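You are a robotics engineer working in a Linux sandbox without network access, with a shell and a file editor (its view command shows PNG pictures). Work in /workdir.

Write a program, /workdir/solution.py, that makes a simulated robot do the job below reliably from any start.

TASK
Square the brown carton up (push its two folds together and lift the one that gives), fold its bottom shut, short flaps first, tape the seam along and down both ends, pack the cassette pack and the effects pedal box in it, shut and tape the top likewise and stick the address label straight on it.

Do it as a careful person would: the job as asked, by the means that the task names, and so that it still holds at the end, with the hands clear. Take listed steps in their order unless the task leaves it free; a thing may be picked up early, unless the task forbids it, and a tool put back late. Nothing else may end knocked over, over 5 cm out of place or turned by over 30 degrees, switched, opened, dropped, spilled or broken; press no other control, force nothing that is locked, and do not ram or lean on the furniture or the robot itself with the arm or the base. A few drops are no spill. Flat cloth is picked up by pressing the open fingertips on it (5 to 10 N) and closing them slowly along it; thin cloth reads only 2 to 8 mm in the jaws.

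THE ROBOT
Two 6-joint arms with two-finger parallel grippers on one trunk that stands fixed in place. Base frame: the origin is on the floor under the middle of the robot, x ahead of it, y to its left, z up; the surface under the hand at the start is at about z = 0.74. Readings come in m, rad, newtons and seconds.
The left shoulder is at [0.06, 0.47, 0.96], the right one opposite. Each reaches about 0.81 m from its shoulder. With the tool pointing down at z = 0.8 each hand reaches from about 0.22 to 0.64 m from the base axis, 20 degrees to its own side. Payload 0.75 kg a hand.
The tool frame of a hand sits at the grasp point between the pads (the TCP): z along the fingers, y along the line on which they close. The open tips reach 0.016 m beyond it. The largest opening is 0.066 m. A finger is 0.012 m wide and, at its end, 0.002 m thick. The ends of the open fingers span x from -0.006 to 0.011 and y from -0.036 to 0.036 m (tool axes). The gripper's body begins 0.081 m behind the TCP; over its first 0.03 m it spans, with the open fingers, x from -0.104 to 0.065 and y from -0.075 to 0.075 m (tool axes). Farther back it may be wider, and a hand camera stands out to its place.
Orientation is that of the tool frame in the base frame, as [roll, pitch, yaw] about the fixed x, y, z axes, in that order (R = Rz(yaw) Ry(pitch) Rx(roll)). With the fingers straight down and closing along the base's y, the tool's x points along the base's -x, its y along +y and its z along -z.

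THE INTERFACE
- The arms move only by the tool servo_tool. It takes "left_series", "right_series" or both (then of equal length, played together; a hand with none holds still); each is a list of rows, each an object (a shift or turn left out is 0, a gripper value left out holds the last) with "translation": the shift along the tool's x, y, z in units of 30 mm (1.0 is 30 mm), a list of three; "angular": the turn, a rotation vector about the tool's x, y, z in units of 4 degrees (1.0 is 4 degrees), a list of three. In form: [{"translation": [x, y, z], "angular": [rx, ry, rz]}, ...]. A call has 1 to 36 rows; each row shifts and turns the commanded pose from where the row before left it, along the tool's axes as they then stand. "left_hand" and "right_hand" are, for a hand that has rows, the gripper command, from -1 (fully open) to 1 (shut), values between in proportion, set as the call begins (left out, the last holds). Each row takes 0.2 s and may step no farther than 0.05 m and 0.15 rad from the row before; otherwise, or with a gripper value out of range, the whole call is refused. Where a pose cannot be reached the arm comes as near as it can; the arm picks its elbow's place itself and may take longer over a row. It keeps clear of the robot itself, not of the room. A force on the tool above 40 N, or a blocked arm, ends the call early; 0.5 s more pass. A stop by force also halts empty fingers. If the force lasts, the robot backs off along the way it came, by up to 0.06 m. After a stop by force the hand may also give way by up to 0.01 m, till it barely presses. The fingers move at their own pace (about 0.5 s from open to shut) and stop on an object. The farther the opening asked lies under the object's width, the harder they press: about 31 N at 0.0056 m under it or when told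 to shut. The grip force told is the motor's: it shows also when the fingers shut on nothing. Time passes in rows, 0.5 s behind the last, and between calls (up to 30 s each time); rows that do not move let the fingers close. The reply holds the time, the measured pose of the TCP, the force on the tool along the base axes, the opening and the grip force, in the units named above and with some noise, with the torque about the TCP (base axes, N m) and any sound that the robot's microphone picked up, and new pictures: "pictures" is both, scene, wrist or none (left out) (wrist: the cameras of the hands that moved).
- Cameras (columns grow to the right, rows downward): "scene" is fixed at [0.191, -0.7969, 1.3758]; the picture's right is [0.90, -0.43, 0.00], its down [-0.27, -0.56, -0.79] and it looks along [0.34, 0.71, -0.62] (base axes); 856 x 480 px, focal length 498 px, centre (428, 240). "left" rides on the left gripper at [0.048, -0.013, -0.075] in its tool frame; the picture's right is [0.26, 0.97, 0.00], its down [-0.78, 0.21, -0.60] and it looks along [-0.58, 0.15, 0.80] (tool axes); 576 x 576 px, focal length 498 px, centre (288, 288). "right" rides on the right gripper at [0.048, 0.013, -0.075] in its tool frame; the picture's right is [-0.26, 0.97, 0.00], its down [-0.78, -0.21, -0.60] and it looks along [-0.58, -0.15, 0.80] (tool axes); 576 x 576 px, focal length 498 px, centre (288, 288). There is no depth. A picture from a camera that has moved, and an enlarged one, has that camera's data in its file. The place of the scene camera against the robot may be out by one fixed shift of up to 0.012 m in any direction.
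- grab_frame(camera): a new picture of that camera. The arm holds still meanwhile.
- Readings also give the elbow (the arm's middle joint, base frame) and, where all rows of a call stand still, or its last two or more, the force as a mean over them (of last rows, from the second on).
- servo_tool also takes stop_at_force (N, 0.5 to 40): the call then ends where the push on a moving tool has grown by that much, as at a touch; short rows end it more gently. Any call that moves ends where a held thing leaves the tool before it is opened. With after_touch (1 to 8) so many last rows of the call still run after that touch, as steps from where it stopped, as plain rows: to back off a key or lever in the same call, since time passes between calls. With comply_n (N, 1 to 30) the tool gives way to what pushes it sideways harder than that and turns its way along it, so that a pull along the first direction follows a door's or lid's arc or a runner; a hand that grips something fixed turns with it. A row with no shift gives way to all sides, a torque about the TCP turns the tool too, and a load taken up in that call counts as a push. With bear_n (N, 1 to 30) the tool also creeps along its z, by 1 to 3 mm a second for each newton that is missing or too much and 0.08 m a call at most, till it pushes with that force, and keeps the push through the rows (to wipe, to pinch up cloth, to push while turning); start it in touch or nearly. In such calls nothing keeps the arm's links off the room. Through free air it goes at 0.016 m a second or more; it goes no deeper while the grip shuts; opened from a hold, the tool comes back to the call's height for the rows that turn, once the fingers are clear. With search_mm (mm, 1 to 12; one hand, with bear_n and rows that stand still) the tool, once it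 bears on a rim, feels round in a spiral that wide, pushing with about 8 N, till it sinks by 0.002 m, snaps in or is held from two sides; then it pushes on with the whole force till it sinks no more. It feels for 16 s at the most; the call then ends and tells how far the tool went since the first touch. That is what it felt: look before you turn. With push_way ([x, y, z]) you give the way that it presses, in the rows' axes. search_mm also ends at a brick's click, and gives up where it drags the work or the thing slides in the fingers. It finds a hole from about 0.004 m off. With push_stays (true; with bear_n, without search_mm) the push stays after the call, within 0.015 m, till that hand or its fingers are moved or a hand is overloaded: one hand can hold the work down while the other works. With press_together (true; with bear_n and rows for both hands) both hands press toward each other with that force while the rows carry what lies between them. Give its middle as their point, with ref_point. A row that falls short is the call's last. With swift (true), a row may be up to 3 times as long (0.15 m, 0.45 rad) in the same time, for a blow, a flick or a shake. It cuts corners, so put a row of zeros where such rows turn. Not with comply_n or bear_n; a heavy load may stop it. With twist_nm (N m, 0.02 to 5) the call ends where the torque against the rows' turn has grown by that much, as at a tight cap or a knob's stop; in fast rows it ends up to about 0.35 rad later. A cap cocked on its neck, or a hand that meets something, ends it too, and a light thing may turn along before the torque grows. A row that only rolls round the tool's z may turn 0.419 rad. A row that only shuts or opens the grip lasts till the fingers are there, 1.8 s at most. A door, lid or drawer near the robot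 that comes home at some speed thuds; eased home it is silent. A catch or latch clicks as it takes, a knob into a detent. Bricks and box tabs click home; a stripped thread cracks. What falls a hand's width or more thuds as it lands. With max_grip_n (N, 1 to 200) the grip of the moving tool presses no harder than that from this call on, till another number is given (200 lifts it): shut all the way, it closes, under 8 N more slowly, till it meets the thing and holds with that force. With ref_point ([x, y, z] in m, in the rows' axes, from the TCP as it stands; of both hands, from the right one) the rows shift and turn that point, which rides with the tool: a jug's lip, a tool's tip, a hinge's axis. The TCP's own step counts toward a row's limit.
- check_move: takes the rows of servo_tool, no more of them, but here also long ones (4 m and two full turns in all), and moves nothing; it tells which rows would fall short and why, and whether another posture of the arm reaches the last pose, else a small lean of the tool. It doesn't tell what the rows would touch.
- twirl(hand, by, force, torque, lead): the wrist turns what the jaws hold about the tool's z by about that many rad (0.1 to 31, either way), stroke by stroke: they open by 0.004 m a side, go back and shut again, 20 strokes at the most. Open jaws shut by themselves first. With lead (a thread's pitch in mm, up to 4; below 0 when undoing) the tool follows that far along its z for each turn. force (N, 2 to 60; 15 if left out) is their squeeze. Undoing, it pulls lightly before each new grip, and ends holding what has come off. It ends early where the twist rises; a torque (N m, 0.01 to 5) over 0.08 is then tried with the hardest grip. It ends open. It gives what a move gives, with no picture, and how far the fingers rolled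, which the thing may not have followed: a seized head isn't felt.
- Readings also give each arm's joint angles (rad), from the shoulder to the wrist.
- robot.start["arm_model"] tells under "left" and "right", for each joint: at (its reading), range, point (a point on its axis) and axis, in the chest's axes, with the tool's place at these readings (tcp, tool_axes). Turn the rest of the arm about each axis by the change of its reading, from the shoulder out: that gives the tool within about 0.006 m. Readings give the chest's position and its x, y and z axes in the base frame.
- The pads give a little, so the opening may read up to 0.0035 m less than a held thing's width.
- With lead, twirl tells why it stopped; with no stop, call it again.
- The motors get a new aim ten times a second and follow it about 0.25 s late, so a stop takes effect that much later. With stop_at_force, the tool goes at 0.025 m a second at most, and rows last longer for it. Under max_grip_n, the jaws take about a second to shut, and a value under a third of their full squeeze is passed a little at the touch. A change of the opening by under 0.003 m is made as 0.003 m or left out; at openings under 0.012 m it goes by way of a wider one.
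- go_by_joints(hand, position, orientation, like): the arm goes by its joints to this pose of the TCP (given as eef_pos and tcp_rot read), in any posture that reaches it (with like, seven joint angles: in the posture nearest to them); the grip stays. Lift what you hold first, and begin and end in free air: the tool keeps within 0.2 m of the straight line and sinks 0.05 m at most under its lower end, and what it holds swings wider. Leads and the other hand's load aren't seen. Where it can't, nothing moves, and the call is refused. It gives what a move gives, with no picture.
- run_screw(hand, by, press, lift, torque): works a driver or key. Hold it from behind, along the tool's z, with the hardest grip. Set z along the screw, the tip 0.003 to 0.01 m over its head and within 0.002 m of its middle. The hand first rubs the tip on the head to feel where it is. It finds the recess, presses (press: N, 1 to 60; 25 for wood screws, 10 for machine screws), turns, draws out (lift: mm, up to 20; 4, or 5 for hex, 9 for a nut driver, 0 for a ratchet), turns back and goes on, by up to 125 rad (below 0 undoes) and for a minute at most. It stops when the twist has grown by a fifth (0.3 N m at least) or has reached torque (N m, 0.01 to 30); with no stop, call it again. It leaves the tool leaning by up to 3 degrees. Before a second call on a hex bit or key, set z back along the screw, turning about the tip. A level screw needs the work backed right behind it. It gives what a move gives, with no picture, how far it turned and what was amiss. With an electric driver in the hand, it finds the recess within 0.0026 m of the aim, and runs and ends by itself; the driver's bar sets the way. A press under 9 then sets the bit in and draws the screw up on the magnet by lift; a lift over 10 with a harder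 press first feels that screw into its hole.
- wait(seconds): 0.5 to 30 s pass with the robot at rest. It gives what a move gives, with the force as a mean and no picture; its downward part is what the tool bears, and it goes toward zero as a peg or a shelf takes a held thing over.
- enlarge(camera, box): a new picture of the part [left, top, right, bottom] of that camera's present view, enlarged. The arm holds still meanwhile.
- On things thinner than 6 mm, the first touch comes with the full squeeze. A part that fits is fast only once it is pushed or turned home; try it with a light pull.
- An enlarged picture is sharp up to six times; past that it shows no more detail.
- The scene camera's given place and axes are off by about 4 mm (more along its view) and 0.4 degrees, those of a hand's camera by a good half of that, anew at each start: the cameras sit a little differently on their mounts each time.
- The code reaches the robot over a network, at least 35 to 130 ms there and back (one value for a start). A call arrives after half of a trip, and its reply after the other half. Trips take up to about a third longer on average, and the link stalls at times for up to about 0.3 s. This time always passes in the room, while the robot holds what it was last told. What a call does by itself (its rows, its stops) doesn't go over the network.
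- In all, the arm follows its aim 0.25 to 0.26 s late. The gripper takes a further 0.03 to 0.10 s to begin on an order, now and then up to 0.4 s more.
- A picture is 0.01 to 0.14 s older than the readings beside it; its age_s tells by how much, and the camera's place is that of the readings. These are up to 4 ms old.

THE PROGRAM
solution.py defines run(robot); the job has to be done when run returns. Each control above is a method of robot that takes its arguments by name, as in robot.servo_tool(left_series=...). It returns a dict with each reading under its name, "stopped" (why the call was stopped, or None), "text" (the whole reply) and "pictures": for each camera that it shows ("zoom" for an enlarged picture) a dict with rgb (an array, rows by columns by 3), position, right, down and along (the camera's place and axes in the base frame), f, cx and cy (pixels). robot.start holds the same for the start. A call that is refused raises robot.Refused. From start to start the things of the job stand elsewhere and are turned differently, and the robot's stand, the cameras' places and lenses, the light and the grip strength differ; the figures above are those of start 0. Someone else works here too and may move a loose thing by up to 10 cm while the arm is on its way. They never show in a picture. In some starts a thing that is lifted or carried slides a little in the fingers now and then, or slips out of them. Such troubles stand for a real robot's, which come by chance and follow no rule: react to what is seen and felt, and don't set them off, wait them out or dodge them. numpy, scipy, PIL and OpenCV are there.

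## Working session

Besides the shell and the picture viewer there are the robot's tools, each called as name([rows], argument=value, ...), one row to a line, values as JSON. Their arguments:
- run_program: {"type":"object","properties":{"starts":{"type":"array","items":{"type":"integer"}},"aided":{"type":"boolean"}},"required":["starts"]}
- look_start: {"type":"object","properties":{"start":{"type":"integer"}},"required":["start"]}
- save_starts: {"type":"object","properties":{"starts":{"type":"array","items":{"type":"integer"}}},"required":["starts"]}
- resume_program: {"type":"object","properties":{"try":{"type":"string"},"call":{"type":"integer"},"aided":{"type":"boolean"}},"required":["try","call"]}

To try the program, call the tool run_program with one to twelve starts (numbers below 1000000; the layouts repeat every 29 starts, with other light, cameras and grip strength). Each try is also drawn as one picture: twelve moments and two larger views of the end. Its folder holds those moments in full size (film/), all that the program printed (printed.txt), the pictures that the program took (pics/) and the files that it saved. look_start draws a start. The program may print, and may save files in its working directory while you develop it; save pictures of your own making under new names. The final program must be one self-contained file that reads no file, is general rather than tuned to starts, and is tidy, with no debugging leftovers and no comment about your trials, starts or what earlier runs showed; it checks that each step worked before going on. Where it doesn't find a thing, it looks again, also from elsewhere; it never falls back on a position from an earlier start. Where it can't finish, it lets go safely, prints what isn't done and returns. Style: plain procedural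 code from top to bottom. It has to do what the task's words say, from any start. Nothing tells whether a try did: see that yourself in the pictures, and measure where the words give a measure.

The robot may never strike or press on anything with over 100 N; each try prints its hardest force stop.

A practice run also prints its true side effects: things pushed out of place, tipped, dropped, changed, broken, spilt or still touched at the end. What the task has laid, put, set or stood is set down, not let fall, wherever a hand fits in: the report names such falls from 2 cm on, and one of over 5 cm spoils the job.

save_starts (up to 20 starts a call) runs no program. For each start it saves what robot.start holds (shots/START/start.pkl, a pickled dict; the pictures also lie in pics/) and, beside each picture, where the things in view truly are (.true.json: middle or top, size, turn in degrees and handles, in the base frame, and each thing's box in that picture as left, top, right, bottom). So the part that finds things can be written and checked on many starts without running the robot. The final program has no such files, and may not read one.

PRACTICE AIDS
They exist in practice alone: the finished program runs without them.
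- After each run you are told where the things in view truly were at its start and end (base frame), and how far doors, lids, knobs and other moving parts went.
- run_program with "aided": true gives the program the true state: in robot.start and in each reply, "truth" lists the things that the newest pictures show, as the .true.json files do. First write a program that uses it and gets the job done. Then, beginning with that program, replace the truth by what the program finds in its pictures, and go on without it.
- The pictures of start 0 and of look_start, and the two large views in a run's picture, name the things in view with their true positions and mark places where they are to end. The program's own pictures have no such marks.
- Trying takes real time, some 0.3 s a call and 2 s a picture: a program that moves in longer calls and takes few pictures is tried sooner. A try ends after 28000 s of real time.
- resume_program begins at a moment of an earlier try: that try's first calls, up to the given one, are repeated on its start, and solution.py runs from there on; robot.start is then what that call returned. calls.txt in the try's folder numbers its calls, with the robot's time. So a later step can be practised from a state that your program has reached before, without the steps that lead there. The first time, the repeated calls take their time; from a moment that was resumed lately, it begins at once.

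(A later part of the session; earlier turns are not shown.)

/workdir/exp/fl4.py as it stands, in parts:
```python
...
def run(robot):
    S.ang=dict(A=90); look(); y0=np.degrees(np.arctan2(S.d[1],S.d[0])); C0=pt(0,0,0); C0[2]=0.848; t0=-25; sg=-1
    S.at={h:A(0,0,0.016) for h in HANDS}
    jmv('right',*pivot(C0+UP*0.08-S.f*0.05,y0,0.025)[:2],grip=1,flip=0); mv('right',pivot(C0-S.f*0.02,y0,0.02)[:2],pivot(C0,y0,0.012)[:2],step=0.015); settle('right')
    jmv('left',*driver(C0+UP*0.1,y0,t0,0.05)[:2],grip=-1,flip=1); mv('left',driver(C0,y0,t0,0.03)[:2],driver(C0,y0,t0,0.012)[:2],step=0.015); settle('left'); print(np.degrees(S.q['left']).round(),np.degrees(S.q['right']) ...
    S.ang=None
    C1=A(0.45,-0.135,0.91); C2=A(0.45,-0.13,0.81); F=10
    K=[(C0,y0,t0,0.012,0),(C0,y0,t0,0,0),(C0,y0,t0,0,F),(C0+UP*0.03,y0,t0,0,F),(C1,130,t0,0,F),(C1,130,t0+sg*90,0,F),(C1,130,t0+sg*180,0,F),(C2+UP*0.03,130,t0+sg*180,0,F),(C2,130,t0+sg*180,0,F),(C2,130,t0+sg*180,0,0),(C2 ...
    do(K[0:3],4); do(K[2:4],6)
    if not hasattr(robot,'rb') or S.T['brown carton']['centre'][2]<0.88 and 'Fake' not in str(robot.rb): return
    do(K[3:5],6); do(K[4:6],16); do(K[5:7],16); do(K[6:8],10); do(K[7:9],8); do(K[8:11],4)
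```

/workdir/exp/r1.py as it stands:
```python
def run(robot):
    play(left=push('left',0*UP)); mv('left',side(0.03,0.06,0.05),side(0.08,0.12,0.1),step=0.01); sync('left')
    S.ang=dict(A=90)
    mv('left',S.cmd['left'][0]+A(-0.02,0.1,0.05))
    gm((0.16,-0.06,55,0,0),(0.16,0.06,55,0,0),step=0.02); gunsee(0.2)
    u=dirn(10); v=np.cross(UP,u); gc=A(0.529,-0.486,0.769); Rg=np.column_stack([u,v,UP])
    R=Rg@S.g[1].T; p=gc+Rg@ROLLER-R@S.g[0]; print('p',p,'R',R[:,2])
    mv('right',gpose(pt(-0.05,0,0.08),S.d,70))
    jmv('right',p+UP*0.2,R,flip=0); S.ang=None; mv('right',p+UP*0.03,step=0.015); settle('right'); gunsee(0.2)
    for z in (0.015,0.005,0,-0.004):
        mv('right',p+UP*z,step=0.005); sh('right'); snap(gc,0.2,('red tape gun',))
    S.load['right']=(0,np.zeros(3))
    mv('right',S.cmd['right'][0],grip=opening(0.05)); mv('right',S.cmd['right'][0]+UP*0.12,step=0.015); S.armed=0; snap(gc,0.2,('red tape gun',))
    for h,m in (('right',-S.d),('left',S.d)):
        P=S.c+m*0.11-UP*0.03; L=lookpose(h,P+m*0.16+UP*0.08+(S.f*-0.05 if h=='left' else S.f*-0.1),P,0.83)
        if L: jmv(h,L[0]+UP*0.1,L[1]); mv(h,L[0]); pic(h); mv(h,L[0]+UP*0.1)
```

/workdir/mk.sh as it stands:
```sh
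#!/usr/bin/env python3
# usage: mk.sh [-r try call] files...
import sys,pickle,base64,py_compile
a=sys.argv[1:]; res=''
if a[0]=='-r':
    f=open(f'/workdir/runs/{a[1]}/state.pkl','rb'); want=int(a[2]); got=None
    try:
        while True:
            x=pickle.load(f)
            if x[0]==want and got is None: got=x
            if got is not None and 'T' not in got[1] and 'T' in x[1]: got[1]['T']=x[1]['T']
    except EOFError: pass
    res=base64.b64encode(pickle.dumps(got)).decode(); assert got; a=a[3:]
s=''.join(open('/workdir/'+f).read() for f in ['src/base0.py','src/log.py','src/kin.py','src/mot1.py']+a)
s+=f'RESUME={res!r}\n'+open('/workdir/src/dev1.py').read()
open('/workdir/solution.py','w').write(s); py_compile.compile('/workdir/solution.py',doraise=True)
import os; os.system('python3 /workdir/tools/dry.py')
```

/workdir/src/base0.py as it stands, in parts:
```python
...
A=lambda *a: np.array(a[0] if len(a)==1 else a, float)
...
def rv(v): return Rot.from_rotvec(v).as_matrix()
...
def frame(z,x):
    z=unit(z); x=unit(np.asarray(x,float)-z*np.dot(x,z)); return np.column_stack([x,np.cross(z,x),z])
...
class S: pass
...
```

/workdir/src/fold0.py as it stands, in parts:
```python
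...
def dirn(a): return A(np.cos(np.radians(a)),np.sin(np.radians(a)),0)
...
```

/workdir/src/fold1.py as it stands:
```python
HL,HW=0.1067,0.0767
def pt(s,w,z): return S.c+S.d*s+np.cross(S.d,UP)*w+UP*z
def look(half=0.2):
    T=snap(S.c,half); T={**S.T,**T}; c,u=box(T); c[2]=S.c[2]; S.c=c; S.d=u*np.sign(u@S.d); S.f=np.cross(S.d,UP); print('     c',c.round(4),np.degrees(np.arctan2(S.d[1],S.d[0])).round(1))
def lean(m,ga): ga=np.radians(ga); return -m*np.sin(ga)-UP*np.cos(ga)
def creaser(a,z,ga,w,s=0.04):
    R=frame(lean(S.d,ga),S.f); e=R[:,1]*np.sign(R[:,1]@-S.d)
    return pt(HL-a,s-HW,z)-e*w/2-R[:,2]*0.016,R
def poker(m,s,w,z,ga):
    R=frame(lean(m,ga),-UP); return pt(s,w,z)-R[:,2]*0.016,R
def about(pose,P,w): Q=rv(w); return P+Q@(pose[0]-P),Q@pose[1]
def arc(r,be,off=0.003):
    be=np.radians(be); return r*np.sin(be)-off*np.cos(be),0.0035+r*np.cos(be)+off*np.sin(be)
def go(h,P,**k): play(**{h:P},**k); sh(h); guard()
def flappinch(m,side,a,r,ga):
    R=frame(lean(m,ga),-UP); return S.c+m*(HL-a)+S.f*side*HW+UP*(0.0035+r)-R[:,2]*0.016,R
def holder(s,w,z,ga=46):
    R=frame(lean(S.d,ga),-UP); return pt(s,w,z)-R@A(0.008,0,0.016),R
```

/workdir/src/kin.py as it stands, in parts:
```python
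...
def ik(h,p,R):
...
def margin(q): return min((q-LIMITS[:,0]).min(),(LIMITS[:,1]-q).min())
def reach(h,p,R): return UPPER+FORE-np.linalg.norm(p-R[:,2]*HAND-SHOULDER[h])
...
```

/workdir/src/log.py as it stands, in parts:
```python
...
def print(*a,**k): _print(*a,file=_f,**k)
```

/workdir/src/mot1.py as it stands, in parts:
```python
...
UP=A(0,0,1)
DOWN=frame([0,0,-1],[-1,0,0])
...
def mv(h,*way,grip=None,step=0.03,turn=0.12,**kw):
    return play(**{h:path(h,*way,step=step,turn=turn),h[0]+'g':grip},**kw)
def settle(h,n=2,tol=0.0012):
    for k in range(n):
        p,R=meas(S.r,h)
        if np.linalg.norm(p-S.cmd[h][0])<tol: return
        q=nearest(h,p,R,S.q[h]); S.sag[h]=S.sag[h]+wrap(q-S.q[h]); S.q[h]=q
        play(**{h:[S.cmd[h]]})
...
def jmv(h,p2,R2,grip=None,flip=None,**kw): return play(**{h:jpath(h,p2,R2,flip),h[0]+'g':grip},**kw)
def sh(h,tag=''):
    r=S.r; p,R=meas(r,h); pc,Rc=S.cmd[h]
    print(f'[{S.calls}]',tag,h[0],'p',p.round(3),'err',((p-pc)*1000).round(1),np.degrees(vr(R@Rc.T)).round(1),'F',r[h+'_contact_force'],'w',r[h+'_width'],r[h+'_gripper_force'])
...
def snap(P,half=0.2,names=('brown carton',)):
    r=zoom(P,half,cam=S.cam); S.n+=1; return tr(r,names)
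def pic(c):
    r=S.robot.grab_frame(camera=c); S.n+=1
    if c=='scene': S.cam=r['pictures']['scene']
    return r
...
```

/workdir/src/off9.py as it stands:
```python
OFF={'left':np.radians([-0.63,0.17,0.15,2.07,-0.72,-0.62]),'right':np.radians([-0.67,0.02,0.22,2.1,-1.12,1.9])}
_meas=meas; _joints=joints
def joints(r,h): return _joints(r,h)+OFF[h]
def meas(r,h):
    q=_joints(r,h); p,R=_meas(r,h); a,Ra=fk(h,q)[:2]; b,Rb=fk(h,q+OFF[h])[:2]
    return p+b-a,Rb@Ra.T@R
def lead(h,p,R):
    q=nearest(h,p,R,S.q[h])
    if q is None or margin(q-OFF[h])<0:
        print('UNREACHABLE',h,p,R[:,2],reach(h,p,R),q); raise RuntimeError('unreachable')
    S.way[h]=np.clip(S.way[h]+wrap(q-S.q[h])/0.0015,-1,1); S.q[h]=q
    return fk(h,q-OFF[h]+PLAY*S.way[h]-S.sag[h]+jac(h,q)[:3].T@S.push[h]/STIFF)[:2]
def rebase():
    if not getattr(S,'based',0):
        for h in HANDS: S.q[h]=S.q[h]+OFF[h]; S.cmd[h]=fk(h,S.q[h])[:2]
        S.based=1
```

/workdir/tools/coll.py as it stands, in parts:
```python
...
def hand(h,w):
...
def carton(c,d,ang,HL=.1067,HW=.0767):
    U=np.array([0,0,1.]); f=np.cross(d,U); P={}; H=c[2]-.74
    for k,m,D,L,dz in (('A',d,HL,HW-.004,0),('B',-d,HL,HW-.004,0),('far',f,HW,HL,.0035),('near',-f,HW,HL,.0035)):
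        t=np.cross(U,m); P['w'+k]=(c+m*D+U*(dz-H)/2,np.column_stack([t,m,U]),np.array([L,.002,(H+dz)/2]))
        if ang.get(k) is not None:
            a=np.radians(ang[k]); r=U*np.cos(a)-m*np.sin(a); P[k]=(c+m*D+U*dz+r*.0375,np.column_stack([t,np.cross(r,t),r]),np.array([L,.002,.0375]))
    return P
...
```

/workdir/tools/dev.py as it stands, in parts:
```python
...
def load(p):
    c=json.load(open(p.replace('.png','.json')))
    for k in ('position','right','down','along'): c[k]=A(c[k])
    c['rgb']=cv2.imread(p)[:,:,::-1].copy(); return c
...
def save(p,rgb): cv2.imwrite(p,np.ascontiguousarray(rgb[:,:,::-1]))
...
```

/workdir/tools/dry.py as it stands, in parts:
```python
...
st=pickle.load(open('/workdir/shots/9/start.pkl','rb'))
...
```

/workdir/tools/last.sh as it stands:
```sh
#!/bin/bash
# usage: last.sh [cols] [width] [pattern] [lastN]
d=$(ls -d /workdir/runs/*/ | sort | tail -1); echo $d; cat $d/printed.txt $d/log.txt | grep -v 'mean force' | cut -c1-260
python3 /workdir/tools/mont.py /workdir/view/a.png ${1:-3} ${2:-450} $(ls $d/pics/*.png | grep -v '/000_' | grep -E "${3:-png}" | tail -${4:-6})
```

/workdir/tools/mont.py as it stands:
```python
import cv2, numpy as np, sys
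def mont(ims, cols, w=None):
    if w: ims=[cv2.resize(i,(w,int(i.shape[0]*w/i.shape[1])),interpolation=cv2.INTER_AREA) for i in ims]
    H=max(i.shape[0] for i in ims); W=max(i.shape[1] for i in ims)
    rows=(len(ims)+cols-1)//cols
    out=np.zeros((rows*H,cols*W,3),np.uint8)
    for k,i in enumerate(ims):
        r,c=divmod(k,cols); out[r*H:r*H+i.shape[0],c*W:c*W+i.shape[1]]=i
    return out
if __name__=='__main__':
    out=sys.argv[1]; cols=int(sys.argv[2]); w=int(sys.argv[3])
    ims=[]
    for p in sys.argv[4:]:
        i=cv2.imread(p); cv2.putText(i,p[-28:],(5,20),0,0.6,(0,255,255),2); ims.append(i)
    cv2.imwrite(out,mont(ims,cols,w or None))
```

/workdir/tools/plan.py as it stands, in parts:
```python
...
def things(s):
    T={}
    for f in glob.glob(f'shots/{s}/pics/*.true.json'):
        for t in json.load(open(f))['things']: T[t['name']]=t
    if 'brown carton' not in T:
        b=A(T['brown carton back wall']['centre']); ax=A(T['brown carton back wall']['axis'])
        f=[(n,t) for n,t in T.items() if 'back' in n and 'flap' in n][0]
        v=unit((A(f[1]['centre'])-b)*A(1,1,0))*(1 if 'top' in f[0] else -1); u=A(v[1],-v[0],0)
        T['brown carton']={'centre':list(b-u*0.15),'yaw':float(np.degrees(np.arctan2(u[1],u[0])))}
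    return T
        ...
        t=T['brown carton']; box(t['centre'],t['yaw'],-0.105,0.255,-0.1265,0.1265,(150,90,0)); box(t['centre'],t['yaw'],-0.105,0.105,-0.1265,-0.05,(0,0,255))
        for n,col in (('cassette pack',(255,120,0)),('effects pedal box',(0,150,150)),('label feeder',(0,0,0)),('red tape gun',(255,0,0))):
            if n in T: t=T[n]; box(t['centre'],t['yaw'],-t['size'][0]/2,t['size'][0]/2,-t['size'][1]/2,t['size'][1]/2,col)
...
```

View /workdir/view/a.png

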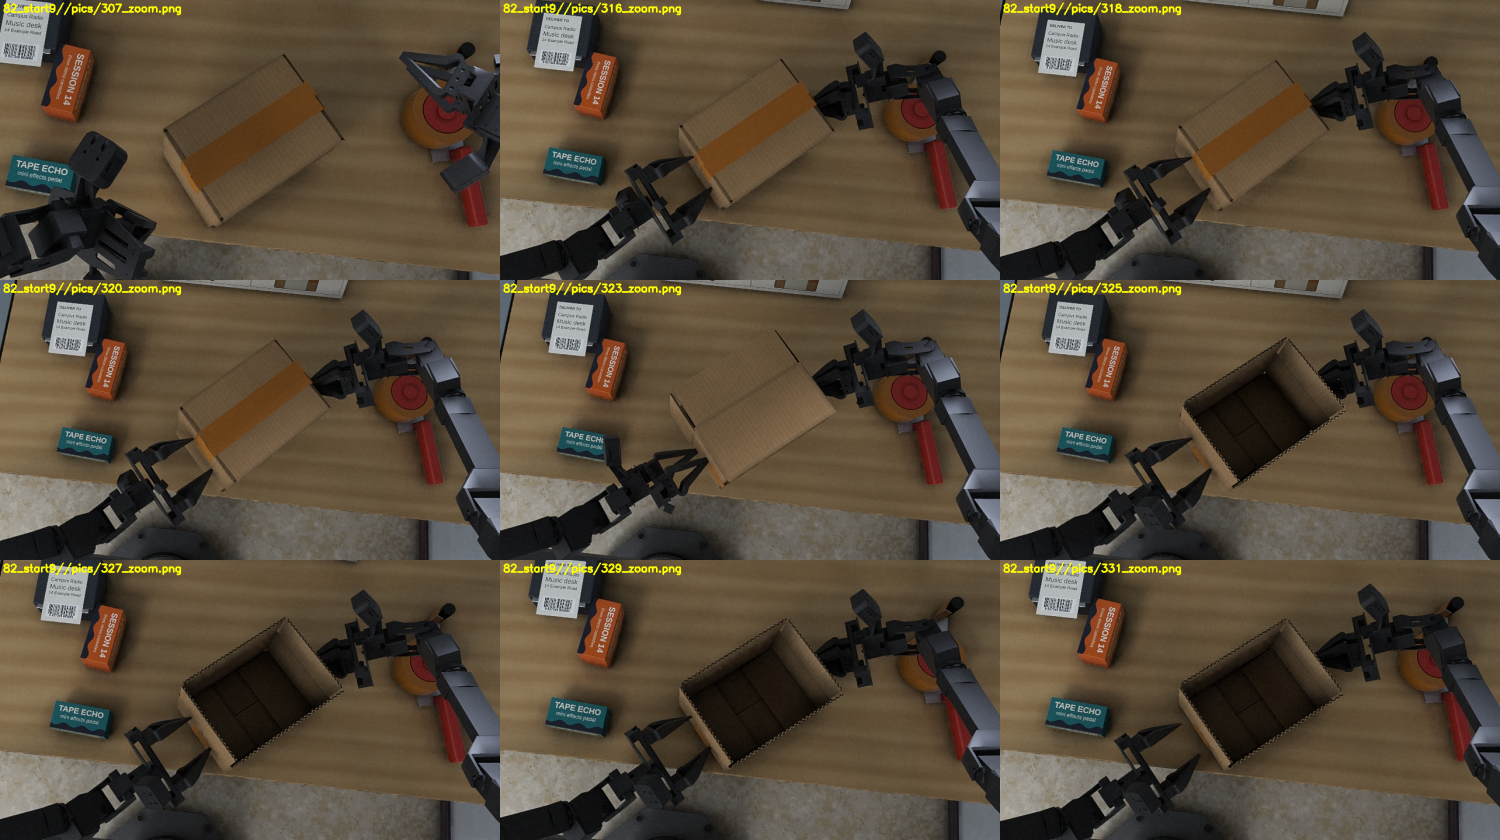

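```bash
cd /workdir; cat > tools/lplan.py <<'E'
exec(open('/workdir/tools/dev.py').read()); UP=A(0,0,1); import coll,itertools
d=A(1,0,0); f=np.cross(d,UP); c=A(0,0,0.8395)
C=coll.carton(c,d,dict(A=0,B=0,near=0,far=0))
H=coll.hand('right',0.052); H={k:v for k,v in H.items() if k[0]!='f' or k[2]=='7'}
X={k:coll.pts(v) for k,v in H.items()}
def clear(p,R):
    D={(k,j):coll.sd(p+x@R.T,b) for k,x in X.items() for j,b in C.items()}
    return sorted(D.items(),key=lambda x:x[1])[:2]
for name,hg,wd,s,taus in (('pedal',0.046,0.052,-0.07,(15,20,25,30)),('cas',0.058,0.054,-0.008,(0,))):
  for dz in (0,0.008):
    out=[]
    for la,w,ta in itertools.product((15,20,25,30,35),(0.02,0.025,0.03,0.035,0.04),taus):
        l=np.radians(la); Q=rv(np.cross(UP,d)*np.radians(ta)); R=Q@frame(f*np.sin(l)-UP*np.cos(l),-UP)
        p=d*(s+wd/2)+f*w+UP*(0.748+dz)+Q@(-d*wd/2+UP*hg); D=clear(p,R); out.append((round(D[0][1]*1000,1),la,w,ta,D[0][0],D[1][0],round(D[1][1]*1000,1)))
    for o in sorted(out)[::-1][:3]: print(name,dz,o)
E
python3 tools/lplan.py | sed 's/np.float64//g'
```

```text
pedal 0 ((-0.1), 30, 0.04, 20, ('dummy', 'far'), ('body', 'B'), (0.4))
pedal 0 ((-0.6), 30, 0.04, 25, ('dummy', 'far'), ('motor', 'near'), (-0.2))
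pedal 0 ((-0.6), 25, 0.025, 25, ('dummy', 'far'), ('motor', 'near'), (0.7))
pedal 0.008 ((1.2), 25, 0.03, 20, ('dummy', 'far'), ('body', 'B'), (2.1))
pedal 0.008 ((0.4), 30, 0.04, 20, ('body', 'B'), ('dummy', 'far'), (1.8))
pedal 0.008 ((0.4), 30, 0.035, 20, ('body', 'B'), ('dummy', 'far'), (1.9))
cas 0 ((10.8), 30, 0.04, 0, ('dummy', 'far'), ('motor', 'near'), (13.3))
cas 0 ((8.4), 30, 0.035, 0, ('cam', 'near'), ('motor', 'near'), (9.5))
cas 0 ((7.7), 25, 0.03, 0, ('dummy', 'far'), ('cam', 'near'), (7.8))
cas 0.008 ((13.4), 30, 0.04, 0, ('cam', 'near'), ('dummy', 'far'), (17.3))
cas 0.008 ((12.8), 25, 0.035, 0, ('cam', 'near'), ('dummy', 'far'), (12.9))
cas 0.008 ((10.4), 25, 0.04, 0, ('dummy', 'far'), ('cam', 'near'), (17.8))
```

```bash
cd /workdir; ls shots/9 shots/9/pics; cat > tools/lay.py <<'E'
exec(open('/workdir/tools/dev.py').read())
ims=[]
for s in range(29):
    T={}
    for f in glob.glob(f'shots/{s}/pics/*.true.json'):
        j=json.load(open(f))
        for t in (j if isinstance(j,list) else j.get('things',[])): T[t['name']]=t
    im=np.full((200,300,3),255,np.uint8); P=lambda p:(int(150-(p[1]+0.13)*250),int(200-(p[0]-0.15)*250))
    def rect_(c,yaw,l,w,col):
        a=np.radians(yaw); u=A(np.cos(a),np.sin(a)); v=A(-u[1],u[0]); cv2.polylines(im,[np.array([P(A(c[:2])+u*x*l/2+v*y*w/2) for x,y in ((1,1),(1,-1),(-1,-1),(-1,1))])],True,col,1)
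    for n,t in T.items():
        c=t.get('centre')
        if c is None: continue
        if n=='brown carton':
            a=np.radians(t['yaw']); u=A(np.cos(a),np.sin(a),0); rect_(A(c)+u*0.075,t['yaw'],0.36,0.25,(140,90,30)); cv2.circle(im,P(A(c)-u*0.105),3,(140,90,30),-1)
        elif 'cassette' in n: rect_(c,t['yaw'],0.112,0.054,(255,120,0))
        elif 'pedal' in n: rect_(c,t['yaw'],0.105,0.052,(0,150,150))
        elif n=='label feeder': rect_(c,t['yaw'],0.118,0.12,(0,0,0))
        elif n=='address label': rect_(c,t['yaw'],0.076,0.114,(150,150,255))
        elif n=='red tape gun': rect_(c,t['yaw'],0.3,0.1,(255,0,0))
        elif n=='carton leaflet': rect_(c,t['yaw'],0.3,0.1,(0,200,0))
        elif 'carton' not in n: print(s,n,c)
    rect_((0.45,-0.13),130,0.217,0.157,(200,200,200)); cv2.circle(im,P((0.06,0.47)),150,(220,220,255)); cv2.circle(im,P((0.06,-0.47)),150,(220,220,255))
    cv2.putText(im,str(s),(3,14),0,0.5,(0,0,0)); cv2.rectangle(im,(0,0),(299,199),(0,0,0)); ims.append(im)
ims.append(ims[0]*0+255)
save('view/a.png',np.vstack([np.hstack(ims[i:i+6]) for i in range(0,30,6)]))
E
python3 tools/lay.py
```

```text
shots/9:
pics
start.pkl

shots/9/pics:
000_left.json
000_left.png
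000_left.true.json
000_right.json
000_right.png
000_right.true.json
000_scene.json
000_scene.png
000_scene.true.json
```

View /workdir/view/a.png

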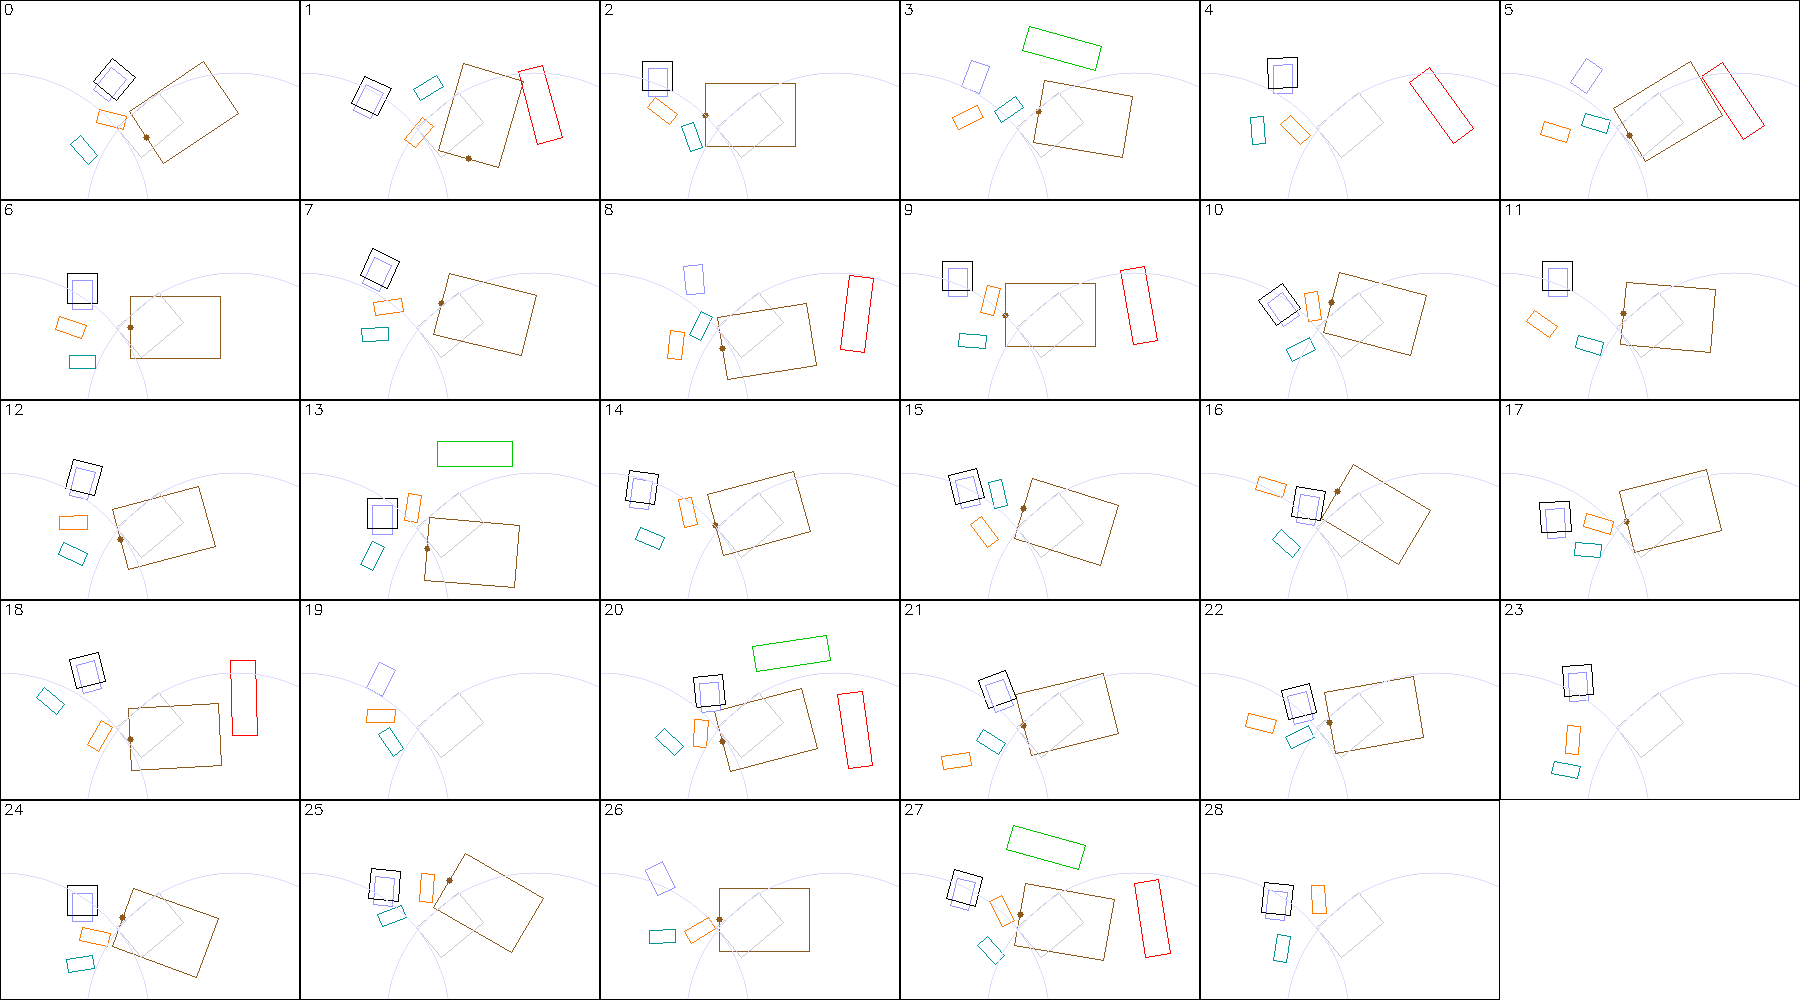

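```bash
cd /workdir; cat > exp/l1.py <<'E'
GOODS={'effects pedal box':(0.105,0.052,0.048),'cassette pack':(0.112,0.054,0.070)}
def item(n):
    t=S.T[n]; return A(t['centre']),dirn(t['yaw'])
def stage(n):
    L,W,H=GOODS[n]; c,u=item(n); st=pt(0.195,0.06,0); best=None
    for la in (0,10,20):
        for sg in (1,-1):
          for s2 in (1,-1):
            p=A(c[0],c[1],0.74+H-0.015); R=frame(lean(u*sg,la),-u*sg); p2=A(st[0],st[1],p[2]); R2=frame(lean(S.f*s2,la),-S.f*s2)
            Q=[ik('left',x+UP*z,Y) for x,Y in ((p,R),(p2,R2)) for z in (0,0.1)]
            if all(Q):
                sc=min(min(margin(q[0]) for q in Q),reach('left',p+UP*0.1,R)*20,reach('left',p2+UP*0.1,R2)*20)
                if best is None or sc>best[0]: best=(sc,p,R,p2,R2)
    sc,p,R,p2,R2=best; print('score',sc)
    jmv('left',p+UP*0.1,R,grip=-1,flip=0); mv('left',p+UP*0.03,step=0.015); settle('left'); mv('left',p,step=0.01); mv('left',p,grip=1,max_grip_n=20); sh('left')
    mv('left',p+UP*0.1,step=0.015); jmv('left',p2+UP*0.1,R2,flip=0); mv('left',p2+UP*0.02,step=0.015); mv('left',p2-UP*0.002,step=0.006); sh('left'); mv('left',S.cmd['left'][0],grip=-1); mv('left',p2+UP*0.12)
    jmv('left',A(0.33,0.25,0.95),DOWN,flip=0); snap(st,0.25,(n,))
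def load(n,hg,K):
    L,W,H=GOODS[n]; c,u=item(n); u=u*np.sign(u@S.f); la=27
    R=frame(lean(-u,la),-UP); p=A(c[0],c[1],0.74+hg)+u*0.02
    jmv('right',p+UP*0.17,R,grip=-1,flip=0); mv('right',p+UP*0.04,step=0.02); settle('right'); mv('right',p,step=0.01); settle('right'); mv('right',p,grip=1,max_grip_n=20); sh('right')
    mv('right',p+UP*0.2,step=0.02); snap(st if 0 else S.c,0.25,(n,))
    def pose(s,w,z,ta):
        Q=rv(np.cross(UP,S.d)*np.radians(ta)); e=S.d*np.sign(ta)*W/2
        q=pt(s,w,0); q[2]=0.748+z; return q+e+Q@(UP*hg-e),Q@frame(lean(-S.f,la),-UP)
    mv('right',pose(*K[0]),step=0.02); settle('right'); pic('right')
    for k in K[1:]: mv('right',pose(*k),step=0.008); sh('right',str(k)); snap(S.c,0.2,(n,'brown carton'))
    mv('right',S.cmd['right'][0],grip=-1); k=K[-1]; mv('right',pose(k[0],k[1],k[2]+0.04,k[3]),pose(k[0],k[1]+0.005,0.19,k[3]),step=0.012); mv('right',S.cmd['right'][0]+A(-0.05,-0.2,0)); snap(S.c,0.25,tuple(GOODS))
def run(robot):
    S.c[2]=0.8395; look(); S.ang=dict(A=0,B=0,near=0,far=0)
    mv('left',S.cmd['left'][0]+S.d*0.02+UP*0.05,S.cmd['left'][0]+S.d*0.04+UP*0.17); mv('right',S.cmd['right'][0]-S.f*0.08-S.d*0.02+UP*0.2)
    p,R=A(0.33,0.25,0.95),DOWN; q=ik('left',p,R)[0]
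    jmv('left',p,R,flip=0); snap(S.c,0.35)
    n='effects pedal box'; stage(n); load(n,0.046,[(-0.03,0.033,0.19,8),(-0.04,0.033,0.08,8),(-0.04,0.033,0.03,8),(-0.04,0.033,0.002,8)])
    n='cassette pack'; stage(n); load(n,0.06,[(0.025,0.033,0.19,-5),(0.028,0.033,0.06,-5),(0.028,0.033,0.004,-5),(-0.008,0.033,0.004,0),(-0.008,0.033,-0.002,0)])
E
./mk.sh -r 082_start9 287 src/off9.py src/mot2.py src/fold0.py src/fold1.py src/gun0.py exp/l1.py | cut -c1-300
```

```text
DRY FAIL []
     c [ 0.4455 -0.1355  0.8395] 129.0
  File "<string>", line 405, in run
  File "<string>", line 383, in run
IndexError: list index out of range
```

```bash
cd /workdir; sed -i "s/    jmv('left',A(0.33,0.25,0.95),DOWN,flip=0); snap(st,0.25,(n,))/    S.T[n]={**S.T[n],'centre':list(st),'yaw':39}; jmv('left',A(0.33,0.25,0.95),DOWN,flip=0); snap(st,0.25,(n,))/" exp/l1.py
./mk.sh -r 082_start9 287 src/off9.py src/mot2.py src/fold0.py src/fold1.py src/gun0.py exp/l1.py | cut -c1-300
```

```text
  near n='effects pedal box'; stage(n); load(n,0.046,[(-0 | Rdummy/far:1
  near n='effects pedal box'; stage(n); load(n,0.046,[(-0 | Rdummy/far:1
dry ok
```

resume_program(try="082_start9", call=287, aided=true)

```text
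start 9: the program ran to its end; ended at 705 s after 80 calls; force stops 0; side effects: none; picture: runs/083_start9/film.png
truly, at the start (base frame, m): brown carton middle [0.49, -0.055, 0.742], turned -90.0 degrees; cassette pack middle [0.548, 0.108, 0.775], turned 164.0 degrees; brown carton inside top [0.445, -0.055, 0.818], turned -90.0 degrees; effects pedal box middle [0.387, 0.18, 0.764], turned -94.0 degrees; address label middle [0.62, 0.24, 0.815], turned -90.0 degrees; brown carton back bottom flap middle [0.401, -0.205, 0.751], turned to 0.0 degrees (shut 90.0, open 0.0); brown carton front bottom flap middle [0.401, -0.055, 0.742], turned to 0.0 degrees (shut 90.0, open 0.0); brown carton back wall middle [0.49, -0.205, 0.751], turned to 178.0 degrees (shut 90.0, open 0.0); brown carton left bottom flap middle [0.405, -0.025, 0.748], turned to 0.0 degrees (shut 90.0, open 0.0); brown carton left wall middle [0.49, -0.025, 0.748], turned to 2.0 degrees (shut 90.0, open 0.0); brown carton back top flap middle [0.579, -0.205, 0.751], turned to 0.0 degrees (shut 90.0, open 0.0); brown carton front top flap middle [0.579, -0.055, 0.742], turned to 0.0 degrees (shut 90.0, open 0.0); brown carton left top flap middle [0.575, -0.025, 0.748], turned to 0.0 degrees (shut 90.0, open 0.0); label feeder middle [0.646, 0.24, 0.777], turned -90.0 degrees; red tape gun middle [0.529, -0.486, 0.769], turned 10.0 degrees
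truly, at the end (base frame, m): brown carton middle [0.387, -0.185, 0.792], turned 129.0 degrees; cassette pack middle [0.463, -0.127, 0.781], turned 38.0 degrees; effects pedal box middle [0.496, -0.173, 0.771], turned 39.0 degrees; address label middle [0.62, 0.24, 0.815], turned -90.0 degrees; brown carton left top flap middle [0.512, -0.218, 0.877], turned to 1.2 degrees (shut 90.0, open 0.0); brown carton front top flap middle [0.387, -0.185, 0.881], turned to -0.1 degrees (shut 90.0, open 0.0); brown carton left wall middle [0.513, -0.219, 0.792], turned to 88.4 degrees (shut 90.0, open 0.0); brown carton back top flap middle [0.504, -0.087, 0.881], turned to 1.2 degrees (shut 90.0, open 0.0); brown carton left bottom flap middle [0.488, -0.19, 0.746], turned to 89.9 degrees (shut 90.0, open 0.0); brown carton right top flap middle [0.379, -0.052, 0.877], turned to -0.0 degrees (shut 90.0, open 0.0); brown carton front bottom flap middle [0.417, -0.161, 0.742], turned to 90.2 degrees (shut 90.0, open 0.0); red tape gun middle [0.532, -0.488, 0.769], turned 11.0 degrees; brown carton back wall middle [0.504, -0.086, 0.792], turned to 91.6 degrees (shut 90.0, open 0.0); brown carton back bottom flap middle [0.475, -0.11, 0.742], turned to 90.2 degrees (shut 90.0, open 0.0); brown carton right wall middle [0.379, -0.052, 0.792], turned to 88.4 degrees (shut 90.0, open 0.0); brown carton right bottom flap middle [0.404, -0.082, 0.746], turned to 89.9 degrees (shut 90.0, open 0.0)
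truly, parts that move: brown carton back bottom flap turns from 90 (shut) to 0 (open) degrees: 0 at the start, 0 to 90.3 on the way, 90.2 at the end; brown carton front bottom flap turns from 90 (shut) to 0 (open) degrees: 0 at the start, 0 to 90.3 on the way, 90.2 at the end; brown carton back wall turns from 90 (shut) to 0 (open) degrees: 178 at the start, 91.6 to 178 on the way, 91.6 at the end; brown carton left bottom flap turns from 90 (shut) to 0 (open) degrees: 0 at the start, 0 to 90 on the way, 89.9 at the end; brown carton left wall turns from 90 (shut) to 0 (open) degrees: 2 at the start, 2 to 88.4 on the way, 88.4 at the end; brown carton back top flap turns from 90 (shut) to 0 (open) degrees: 0 at the start, 0 to 1.2 on the way, 1.2 at the end; brown carton front top flap turns from 90 (shut) to 0 (open) degrees: 0 at the start, -0.1 to 0 on the way, -0.1 at the end; brown carton left top flap turns from 90 (shut) to 0 (open) degrees: 0 at the start, 0 to 1.2 on the way, 1.2 at the end
```

```bash
cd /workdir; tools/last.sh 4 450 png 16 | sed 's/| b[bt]=.*//' | cut -c1-170
```

```text
/workdir/runs/083_start9/
   T[288]: brown carton [0.387, -0.185, 0.792] yaw 129.0 tilt 90 
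     c [ 0.4455 -0.1355  0.8395] 129.0
   T[292]: brown carton [0.387, -0.185, 0.792] yaw 129.0 tilt 90 
score 0.40660258312712894
[297]  l p [0.388 0.182 0.772] err [ 1.3  1.7 -1. ] [-0.  -0.1  0.2] F [1.4, -1.7, 10.7] w 0.0508 18.1
[301]  l p [0.37  0.055 0.772] err [0.4 1.3 1.5] [-0.  -0.   0.1] F [1.1, -0.5, 8.4] w 0.0508 17.5
   T[305]: effects pedal box [0.37, 0.055, 0.764] yaw 39.0 tilt 0 
[312]  r p [0.385 0.068 0.786] err [-1.   0.5 -0.1] [-0.1  0.5 -0.1] F [-2.7, -6.3, 2.2] w 0.0508 18.2
   T[314]: effects pedal box [0.368, 0.054, 0.949] yaw 40.0 tilt 1 
[319] (-0.04, 0.033, 0.08, 8) r p [ 0.492 -0.14   0.887] err [-0.2  1.   9.9] [ 0.5 -0.7  0.3] F [-0.4, 1.0, 0.6] w 0.0508 17.6
   T[320]: effects pedal box [0.479, -0.154, 0.864] yaw 40.0 tilt 8 | brown carton [0.387, -0.185, 0.792] yaw 129.0 tilt 90 
[321] (-0.04, 0.033, 0.03, 8) r p [ 0.493 -0.141  0.837] err [ 0.8 -0.1  9.4] [ 0.3 -0.8 -0.2] F [0.5, 1.5, -0.4] w 0.0508 18.3
   T[322]: effects pedal box [0.48, -0.155, 0.814] yaw 39.0 tilt 9 | brown carton [0.387, -0.185, 0.792] yaw 129.0 tilt 90 
[323] (-0.04, 0.033, 0.002, 8) r p [ 0.494 -0.14   0.809] err [2.1 0.9 9.4] [ 0.3 -0.8 -0.2] F [0.4, 1.3, 0.1] w 0.0508 18.5
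   T[324]: effects pedal box [0.481, -0.155, 0.786] yaw 39.0 tilt 9 | brown carton [0.387, -0.185, 0.792] yaw 129.0 tilt 90 
   T[328]: effects pedal box [0.484, -0.157, 0.771] yaw 39.0 tilt 0 | cassette pack [0.551, 0.159, 0.775] yaw 172.0 tilt 0 
score 0.41927889070952695
[334]  l p [0.552 0.159 0.796] err [ 0.8 -0.1  1. ] [ 0.1 -0.1 -0.2] F [1.6, -0.4, 6.9] w 0.0527 18.4
[338]  l p [0.367 0.052 0.797] err [-1.9 -2.1  4.4] [-0.1 -0.1 -0.6] F [-0.2, 2.4, 8.4] w 0.0527 17.8
   T[342]: cassette pack [0.366, 0.051, 0.775] yaw 38.0 tilt 0 
[350]  r p [0.381 0.061 0.796] err [-0.7 -2.4 -3.7] [-0.6  0.4  0.1] F [1.0, 4.4, 0.1] w 0.0527 18.9
   T[352]: cassette pack [0.366, 0.052, 0.966] yaw 38.0 tilt 0 
[356] (0.028, 0.033, 0.06, -5) r p [ 0.458 -0.097  0.876] err [0.9 0.6 6.3] [ 0.4 -0.4 -0.3] F [0.1, 0.7, 0.4] w 0.0525 19.0
   T[357]: cassette pack [0.443, -0.105, 0.854] yaw 38.0 tilt 5 | brown carton [0.387, -0.185, 0.792] yaw 129.0 tilt 90 
[358] (0.028, 0.033, 0.004, -5) r p [ 0.459 -0.095  0.821] err [2.3 1.7 6.9] [ 0.2 -0.4 -0.1] F [0.4, 0.9, -0.3] w 0.0525 19.6
   T[359]: cassette pack [0.444, -0.104, 0.799] yaw 39.0 tilt 5 | brown carton [0.387, -0.185, 0.792] yaw 129.0 tilt 90 
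[360] (-0.008, 0.033, 0.004, 0) r p [ 0.477 -0.12   0.817] err [1.2 1.2 5.2] [ 0.4 -0.4 -0.3] F [-1.0, 0.1, -0.8] w 0.0525 19.1
   T[361]: cassette pack [0.463, -0.131, 0.795] yaw 38.0 tilt 1 | brown carton [0.387, -0.185, 0.792] yaw 129.0 tilt 90 
[362] (-0.008, 0.033, -0.002, 0) r p [ 0.479 -0.12   0.813] err [2.4 0.7 7.3] [ 0.2 -0.7 -0.2] F [0.2, 1.5, 0.7] w 0.0525 18.9
   T[363]: cassette pack [0.465, -0.131, 0.791] yaw 39.0 tilt 2 | brown carton [0.387, -0.185, 0.792] yaw 129.0 tilt 90 
   T[367]: effects pedal box [0.496, -0.173, 0.771] yaw 39.0 tilt 0 | cassette pack [0.463, -0.127, 0.781] yaw 38.0 tilt 4 
```

View /workdir/view/a.png

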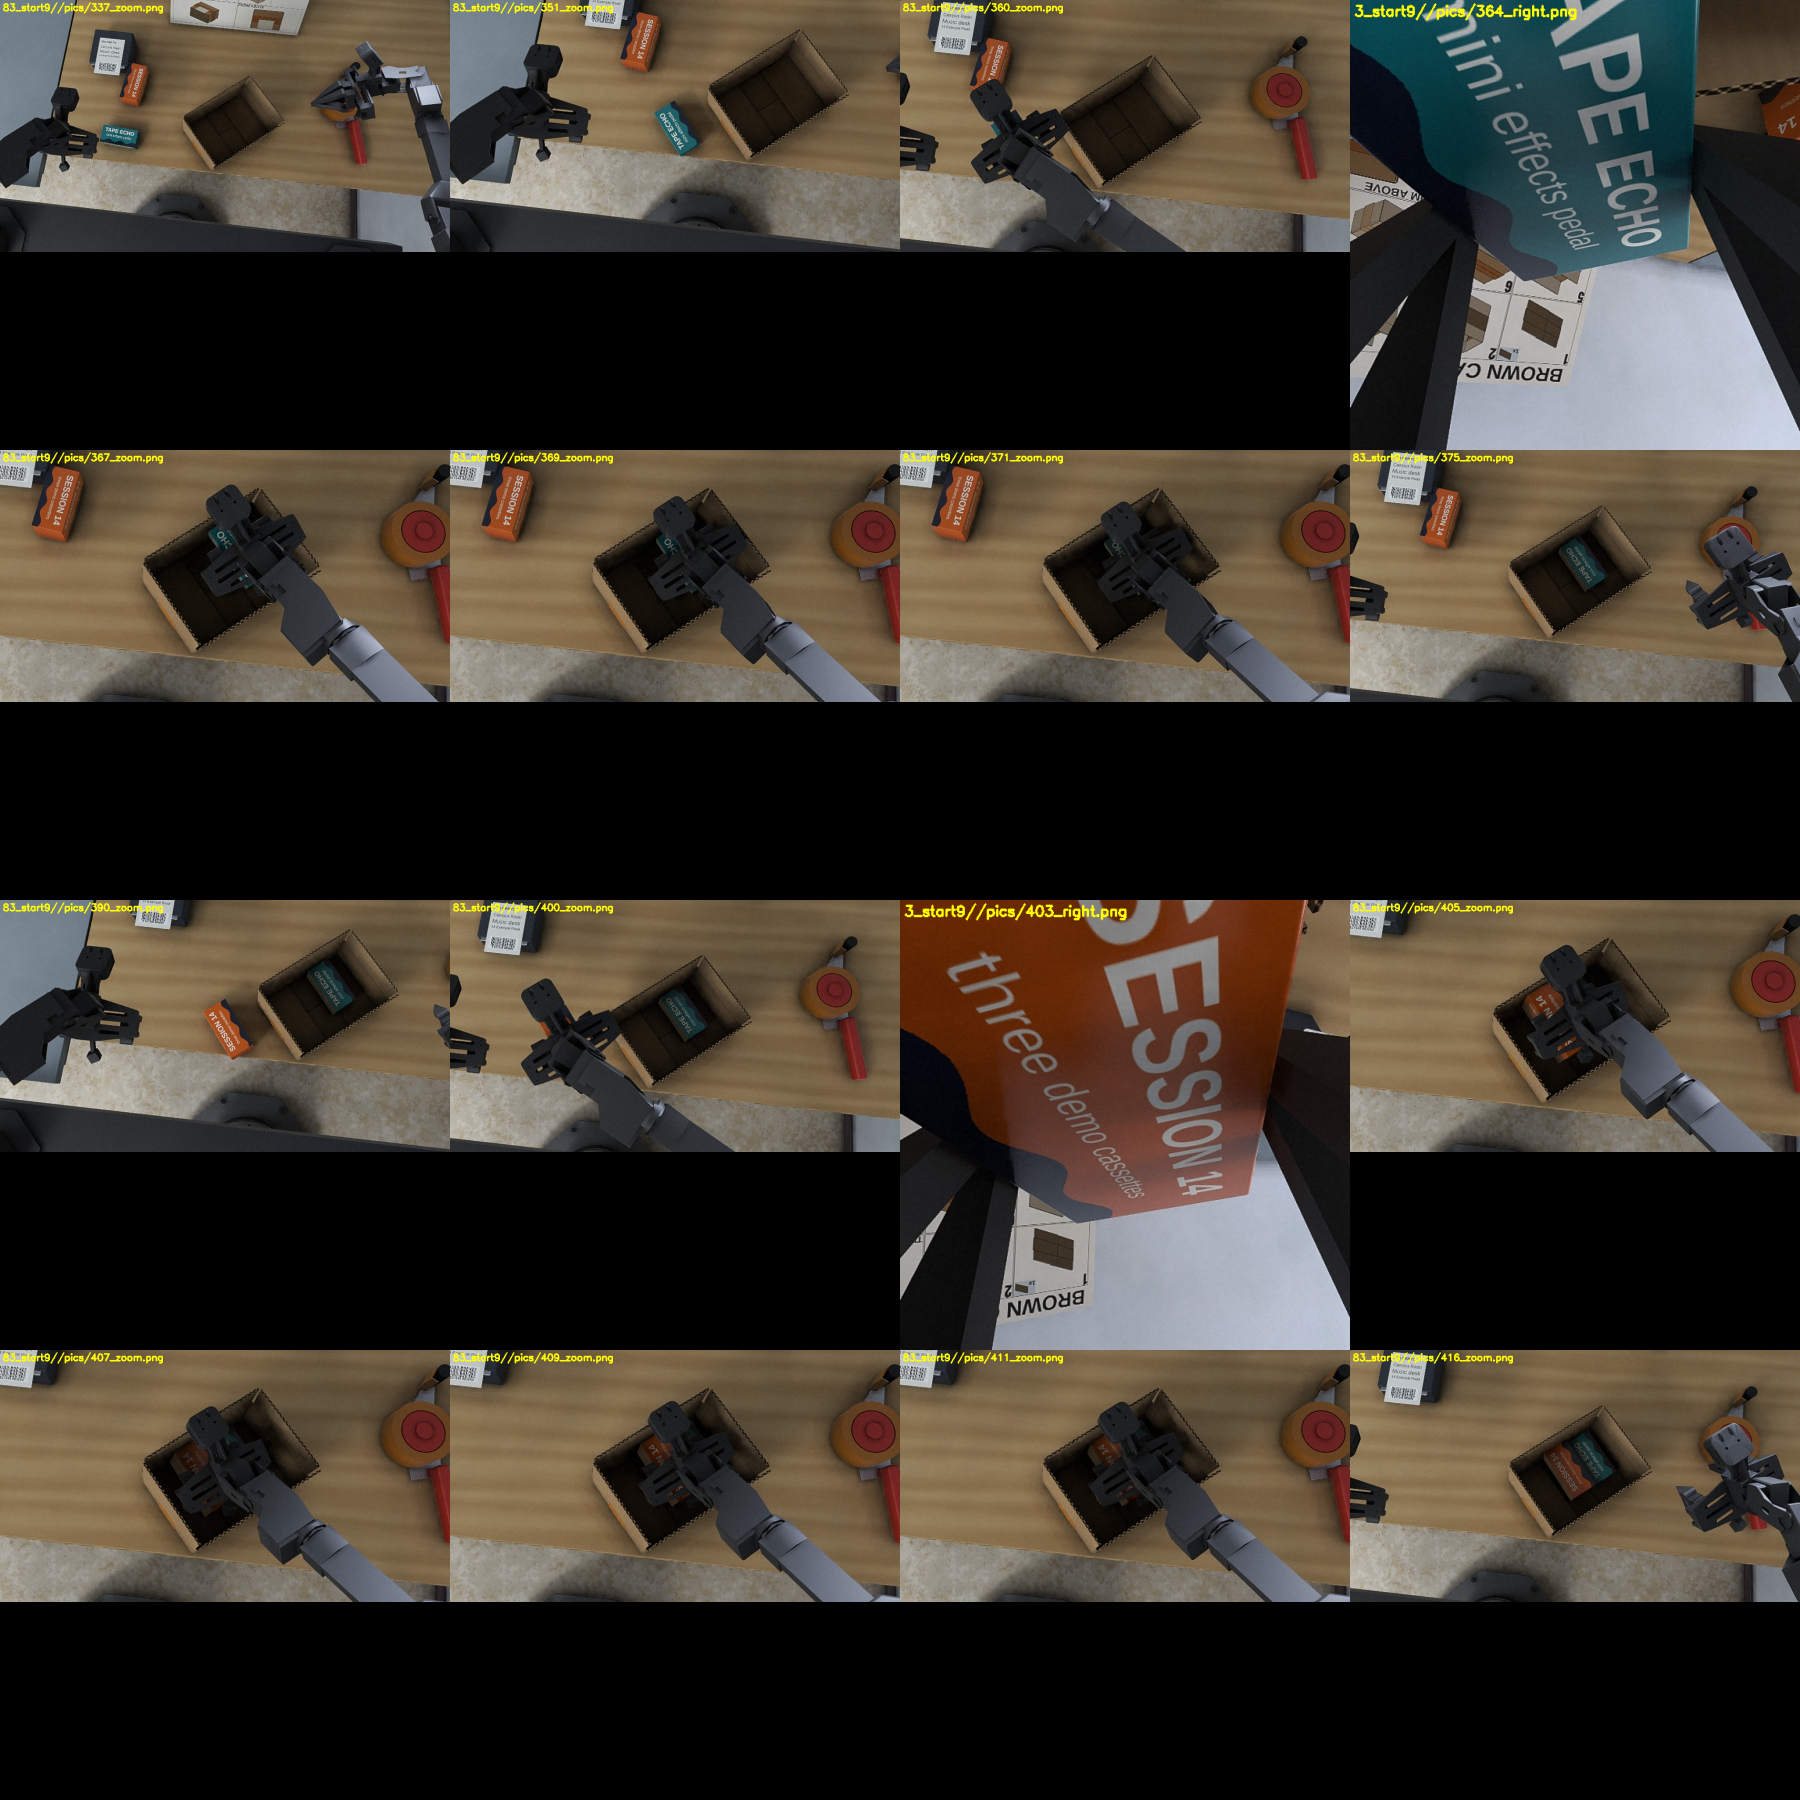

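```bash
cd /workdir; sed -n '/^def run(robot):/,/^RESUME/p' runs/061_start9/solution.py | head -24 | cut -c1-330; cat tools/mont.py; tail -1 runs/083_start9/calls.txt
```

```text
def run(robot):
    rebase(); S.c=A(0.412,-0.121,0.913); S.d=dirn(131); look()
    p,R=S.cmd['right']; sft=A(0.45,-0.125,0.913)-S.c
    mv('right',p+UP*0.03,p+sft+UP*0.03,p+sft,step=0.01); mv('right',S.cmd['right'][0],grip=0); look(); S.ang=dict(B=0,near=0,far=0)
    R=frame(lean(-S.d,0),S.d); p=pt(-0.045,-HW,-0.007)-R[:,2]*0.016
    mv('right',(p,R)); settle('right'); mv('right',p,grip=1); look()
    mv('right',(p-UP*0.01+S.f*0.005,rv(np.cross(UP,S.f)*0.08)@R),step=0.004); sh('right'); look()
    w=0.05
    jmv('left',*creaser(-0.06,0.1,35,w),grip=opening(w)); mv('left',creaser(-0.02,0.062,35,w)); settle('left')
    go('left',[creaser(*k,w) for k in keys([(-0.02,0.062,35),(0.005,0.062,35),(0.02,0.057,35),(0.04,0.035,30)],4)]); snap(S.c)
    go('left',[creaser(*k,w) for k in keys([(0.04,0.035,30),(0.047,0.0,25),(0.045,-0.035,22)],5)]); snap(S.c)
    for w in (0.038,0.027,0.016):
        go('left',[creaser(w*0.93-0.002,-0.035,22,w)],lg=opening(w))
    look(); robot.wait(seconds=12); snap(S.c); pic('left')
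    go('left',[creaser(*k,0.05) for k in keys([(0.016,-0.035,22),(0.045,-0.03,22),(0.04,0.03,25),(0.0,0.06,35)],3)],lg=opening(0.05)); look()
RESUME='gASVaBcAAAAAAABLan2UKIwDY21klH2UKIwEbGVmdJSMFm51bXB5Ll9jb3JlLm11bHRpYXJyYXmUjAxfcmVjb25zdHJ1Y3SUk5SMBW51bXB5lIwHbmRhcnJheZSTlEsAhZRDAWKUh5RSlChLAUsDhZRoB4wFZHR5cGWUk5SMAmY4lImIh5RSlChLA4wBPJROTk5K/////0r/////SwB0lGKJQxjczZxCsM3bP7jlffCGKMI/+3L5qcdY8T+UdJRiaAZoCUsAhZRoC4eUUpQoSwFLA0sDhpRoE4lDSMfvJ0CDh9+/zTt/Zp6g5r97INfOXj
def run(robot):
    p=Proxy(robot); init(p); S.calls=0
    if RESUME:
        p.n,d=pickle.loads(base64.b64decode(RESUME))
        for k,v in d.items(): setattr(S,k,v)
    try: _run(p)
    except Exception:
        import traceback; print(traceback.format_exc()[-900:])
import cv2, numpy as np, sys
def mont(ims, cols, w=None):
    if w: ims=[cv2.resize(i,(w,int(i.shape[0]*w/i.shape[1])),interpolation=cv2.INTER_AREA) for i in ims]
    H=max(i.shape[0] for i in ims); W=max(i.shape[1] for i in ims)
    rows=(len(ims)+cols-1)//cols
    out=np.zeros((rows*H,cols*W,3),np.uint8)
    for k,i in enumerate(ims):
        r,c=divmod(k,cols); out[r*H:r*H+i.shape[0],c*W:c*W+i.shape[1]]=i
    return out
if __name__=='__main__':
    out=sys.argv[1]; cols=int(sys.argv[2]); w=int(sys.argv[3])
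    ims=[]
    for p in sys.argv[4:]:
        i=cv2.imread(p); cv2.putText(i,p[-28:],(5,20),0,0.6,(0,255,255),2); ims.append(i)
    cv2.imwrite(out,mont(ims,cols,w or None))
367 705.0 s enlarge
```

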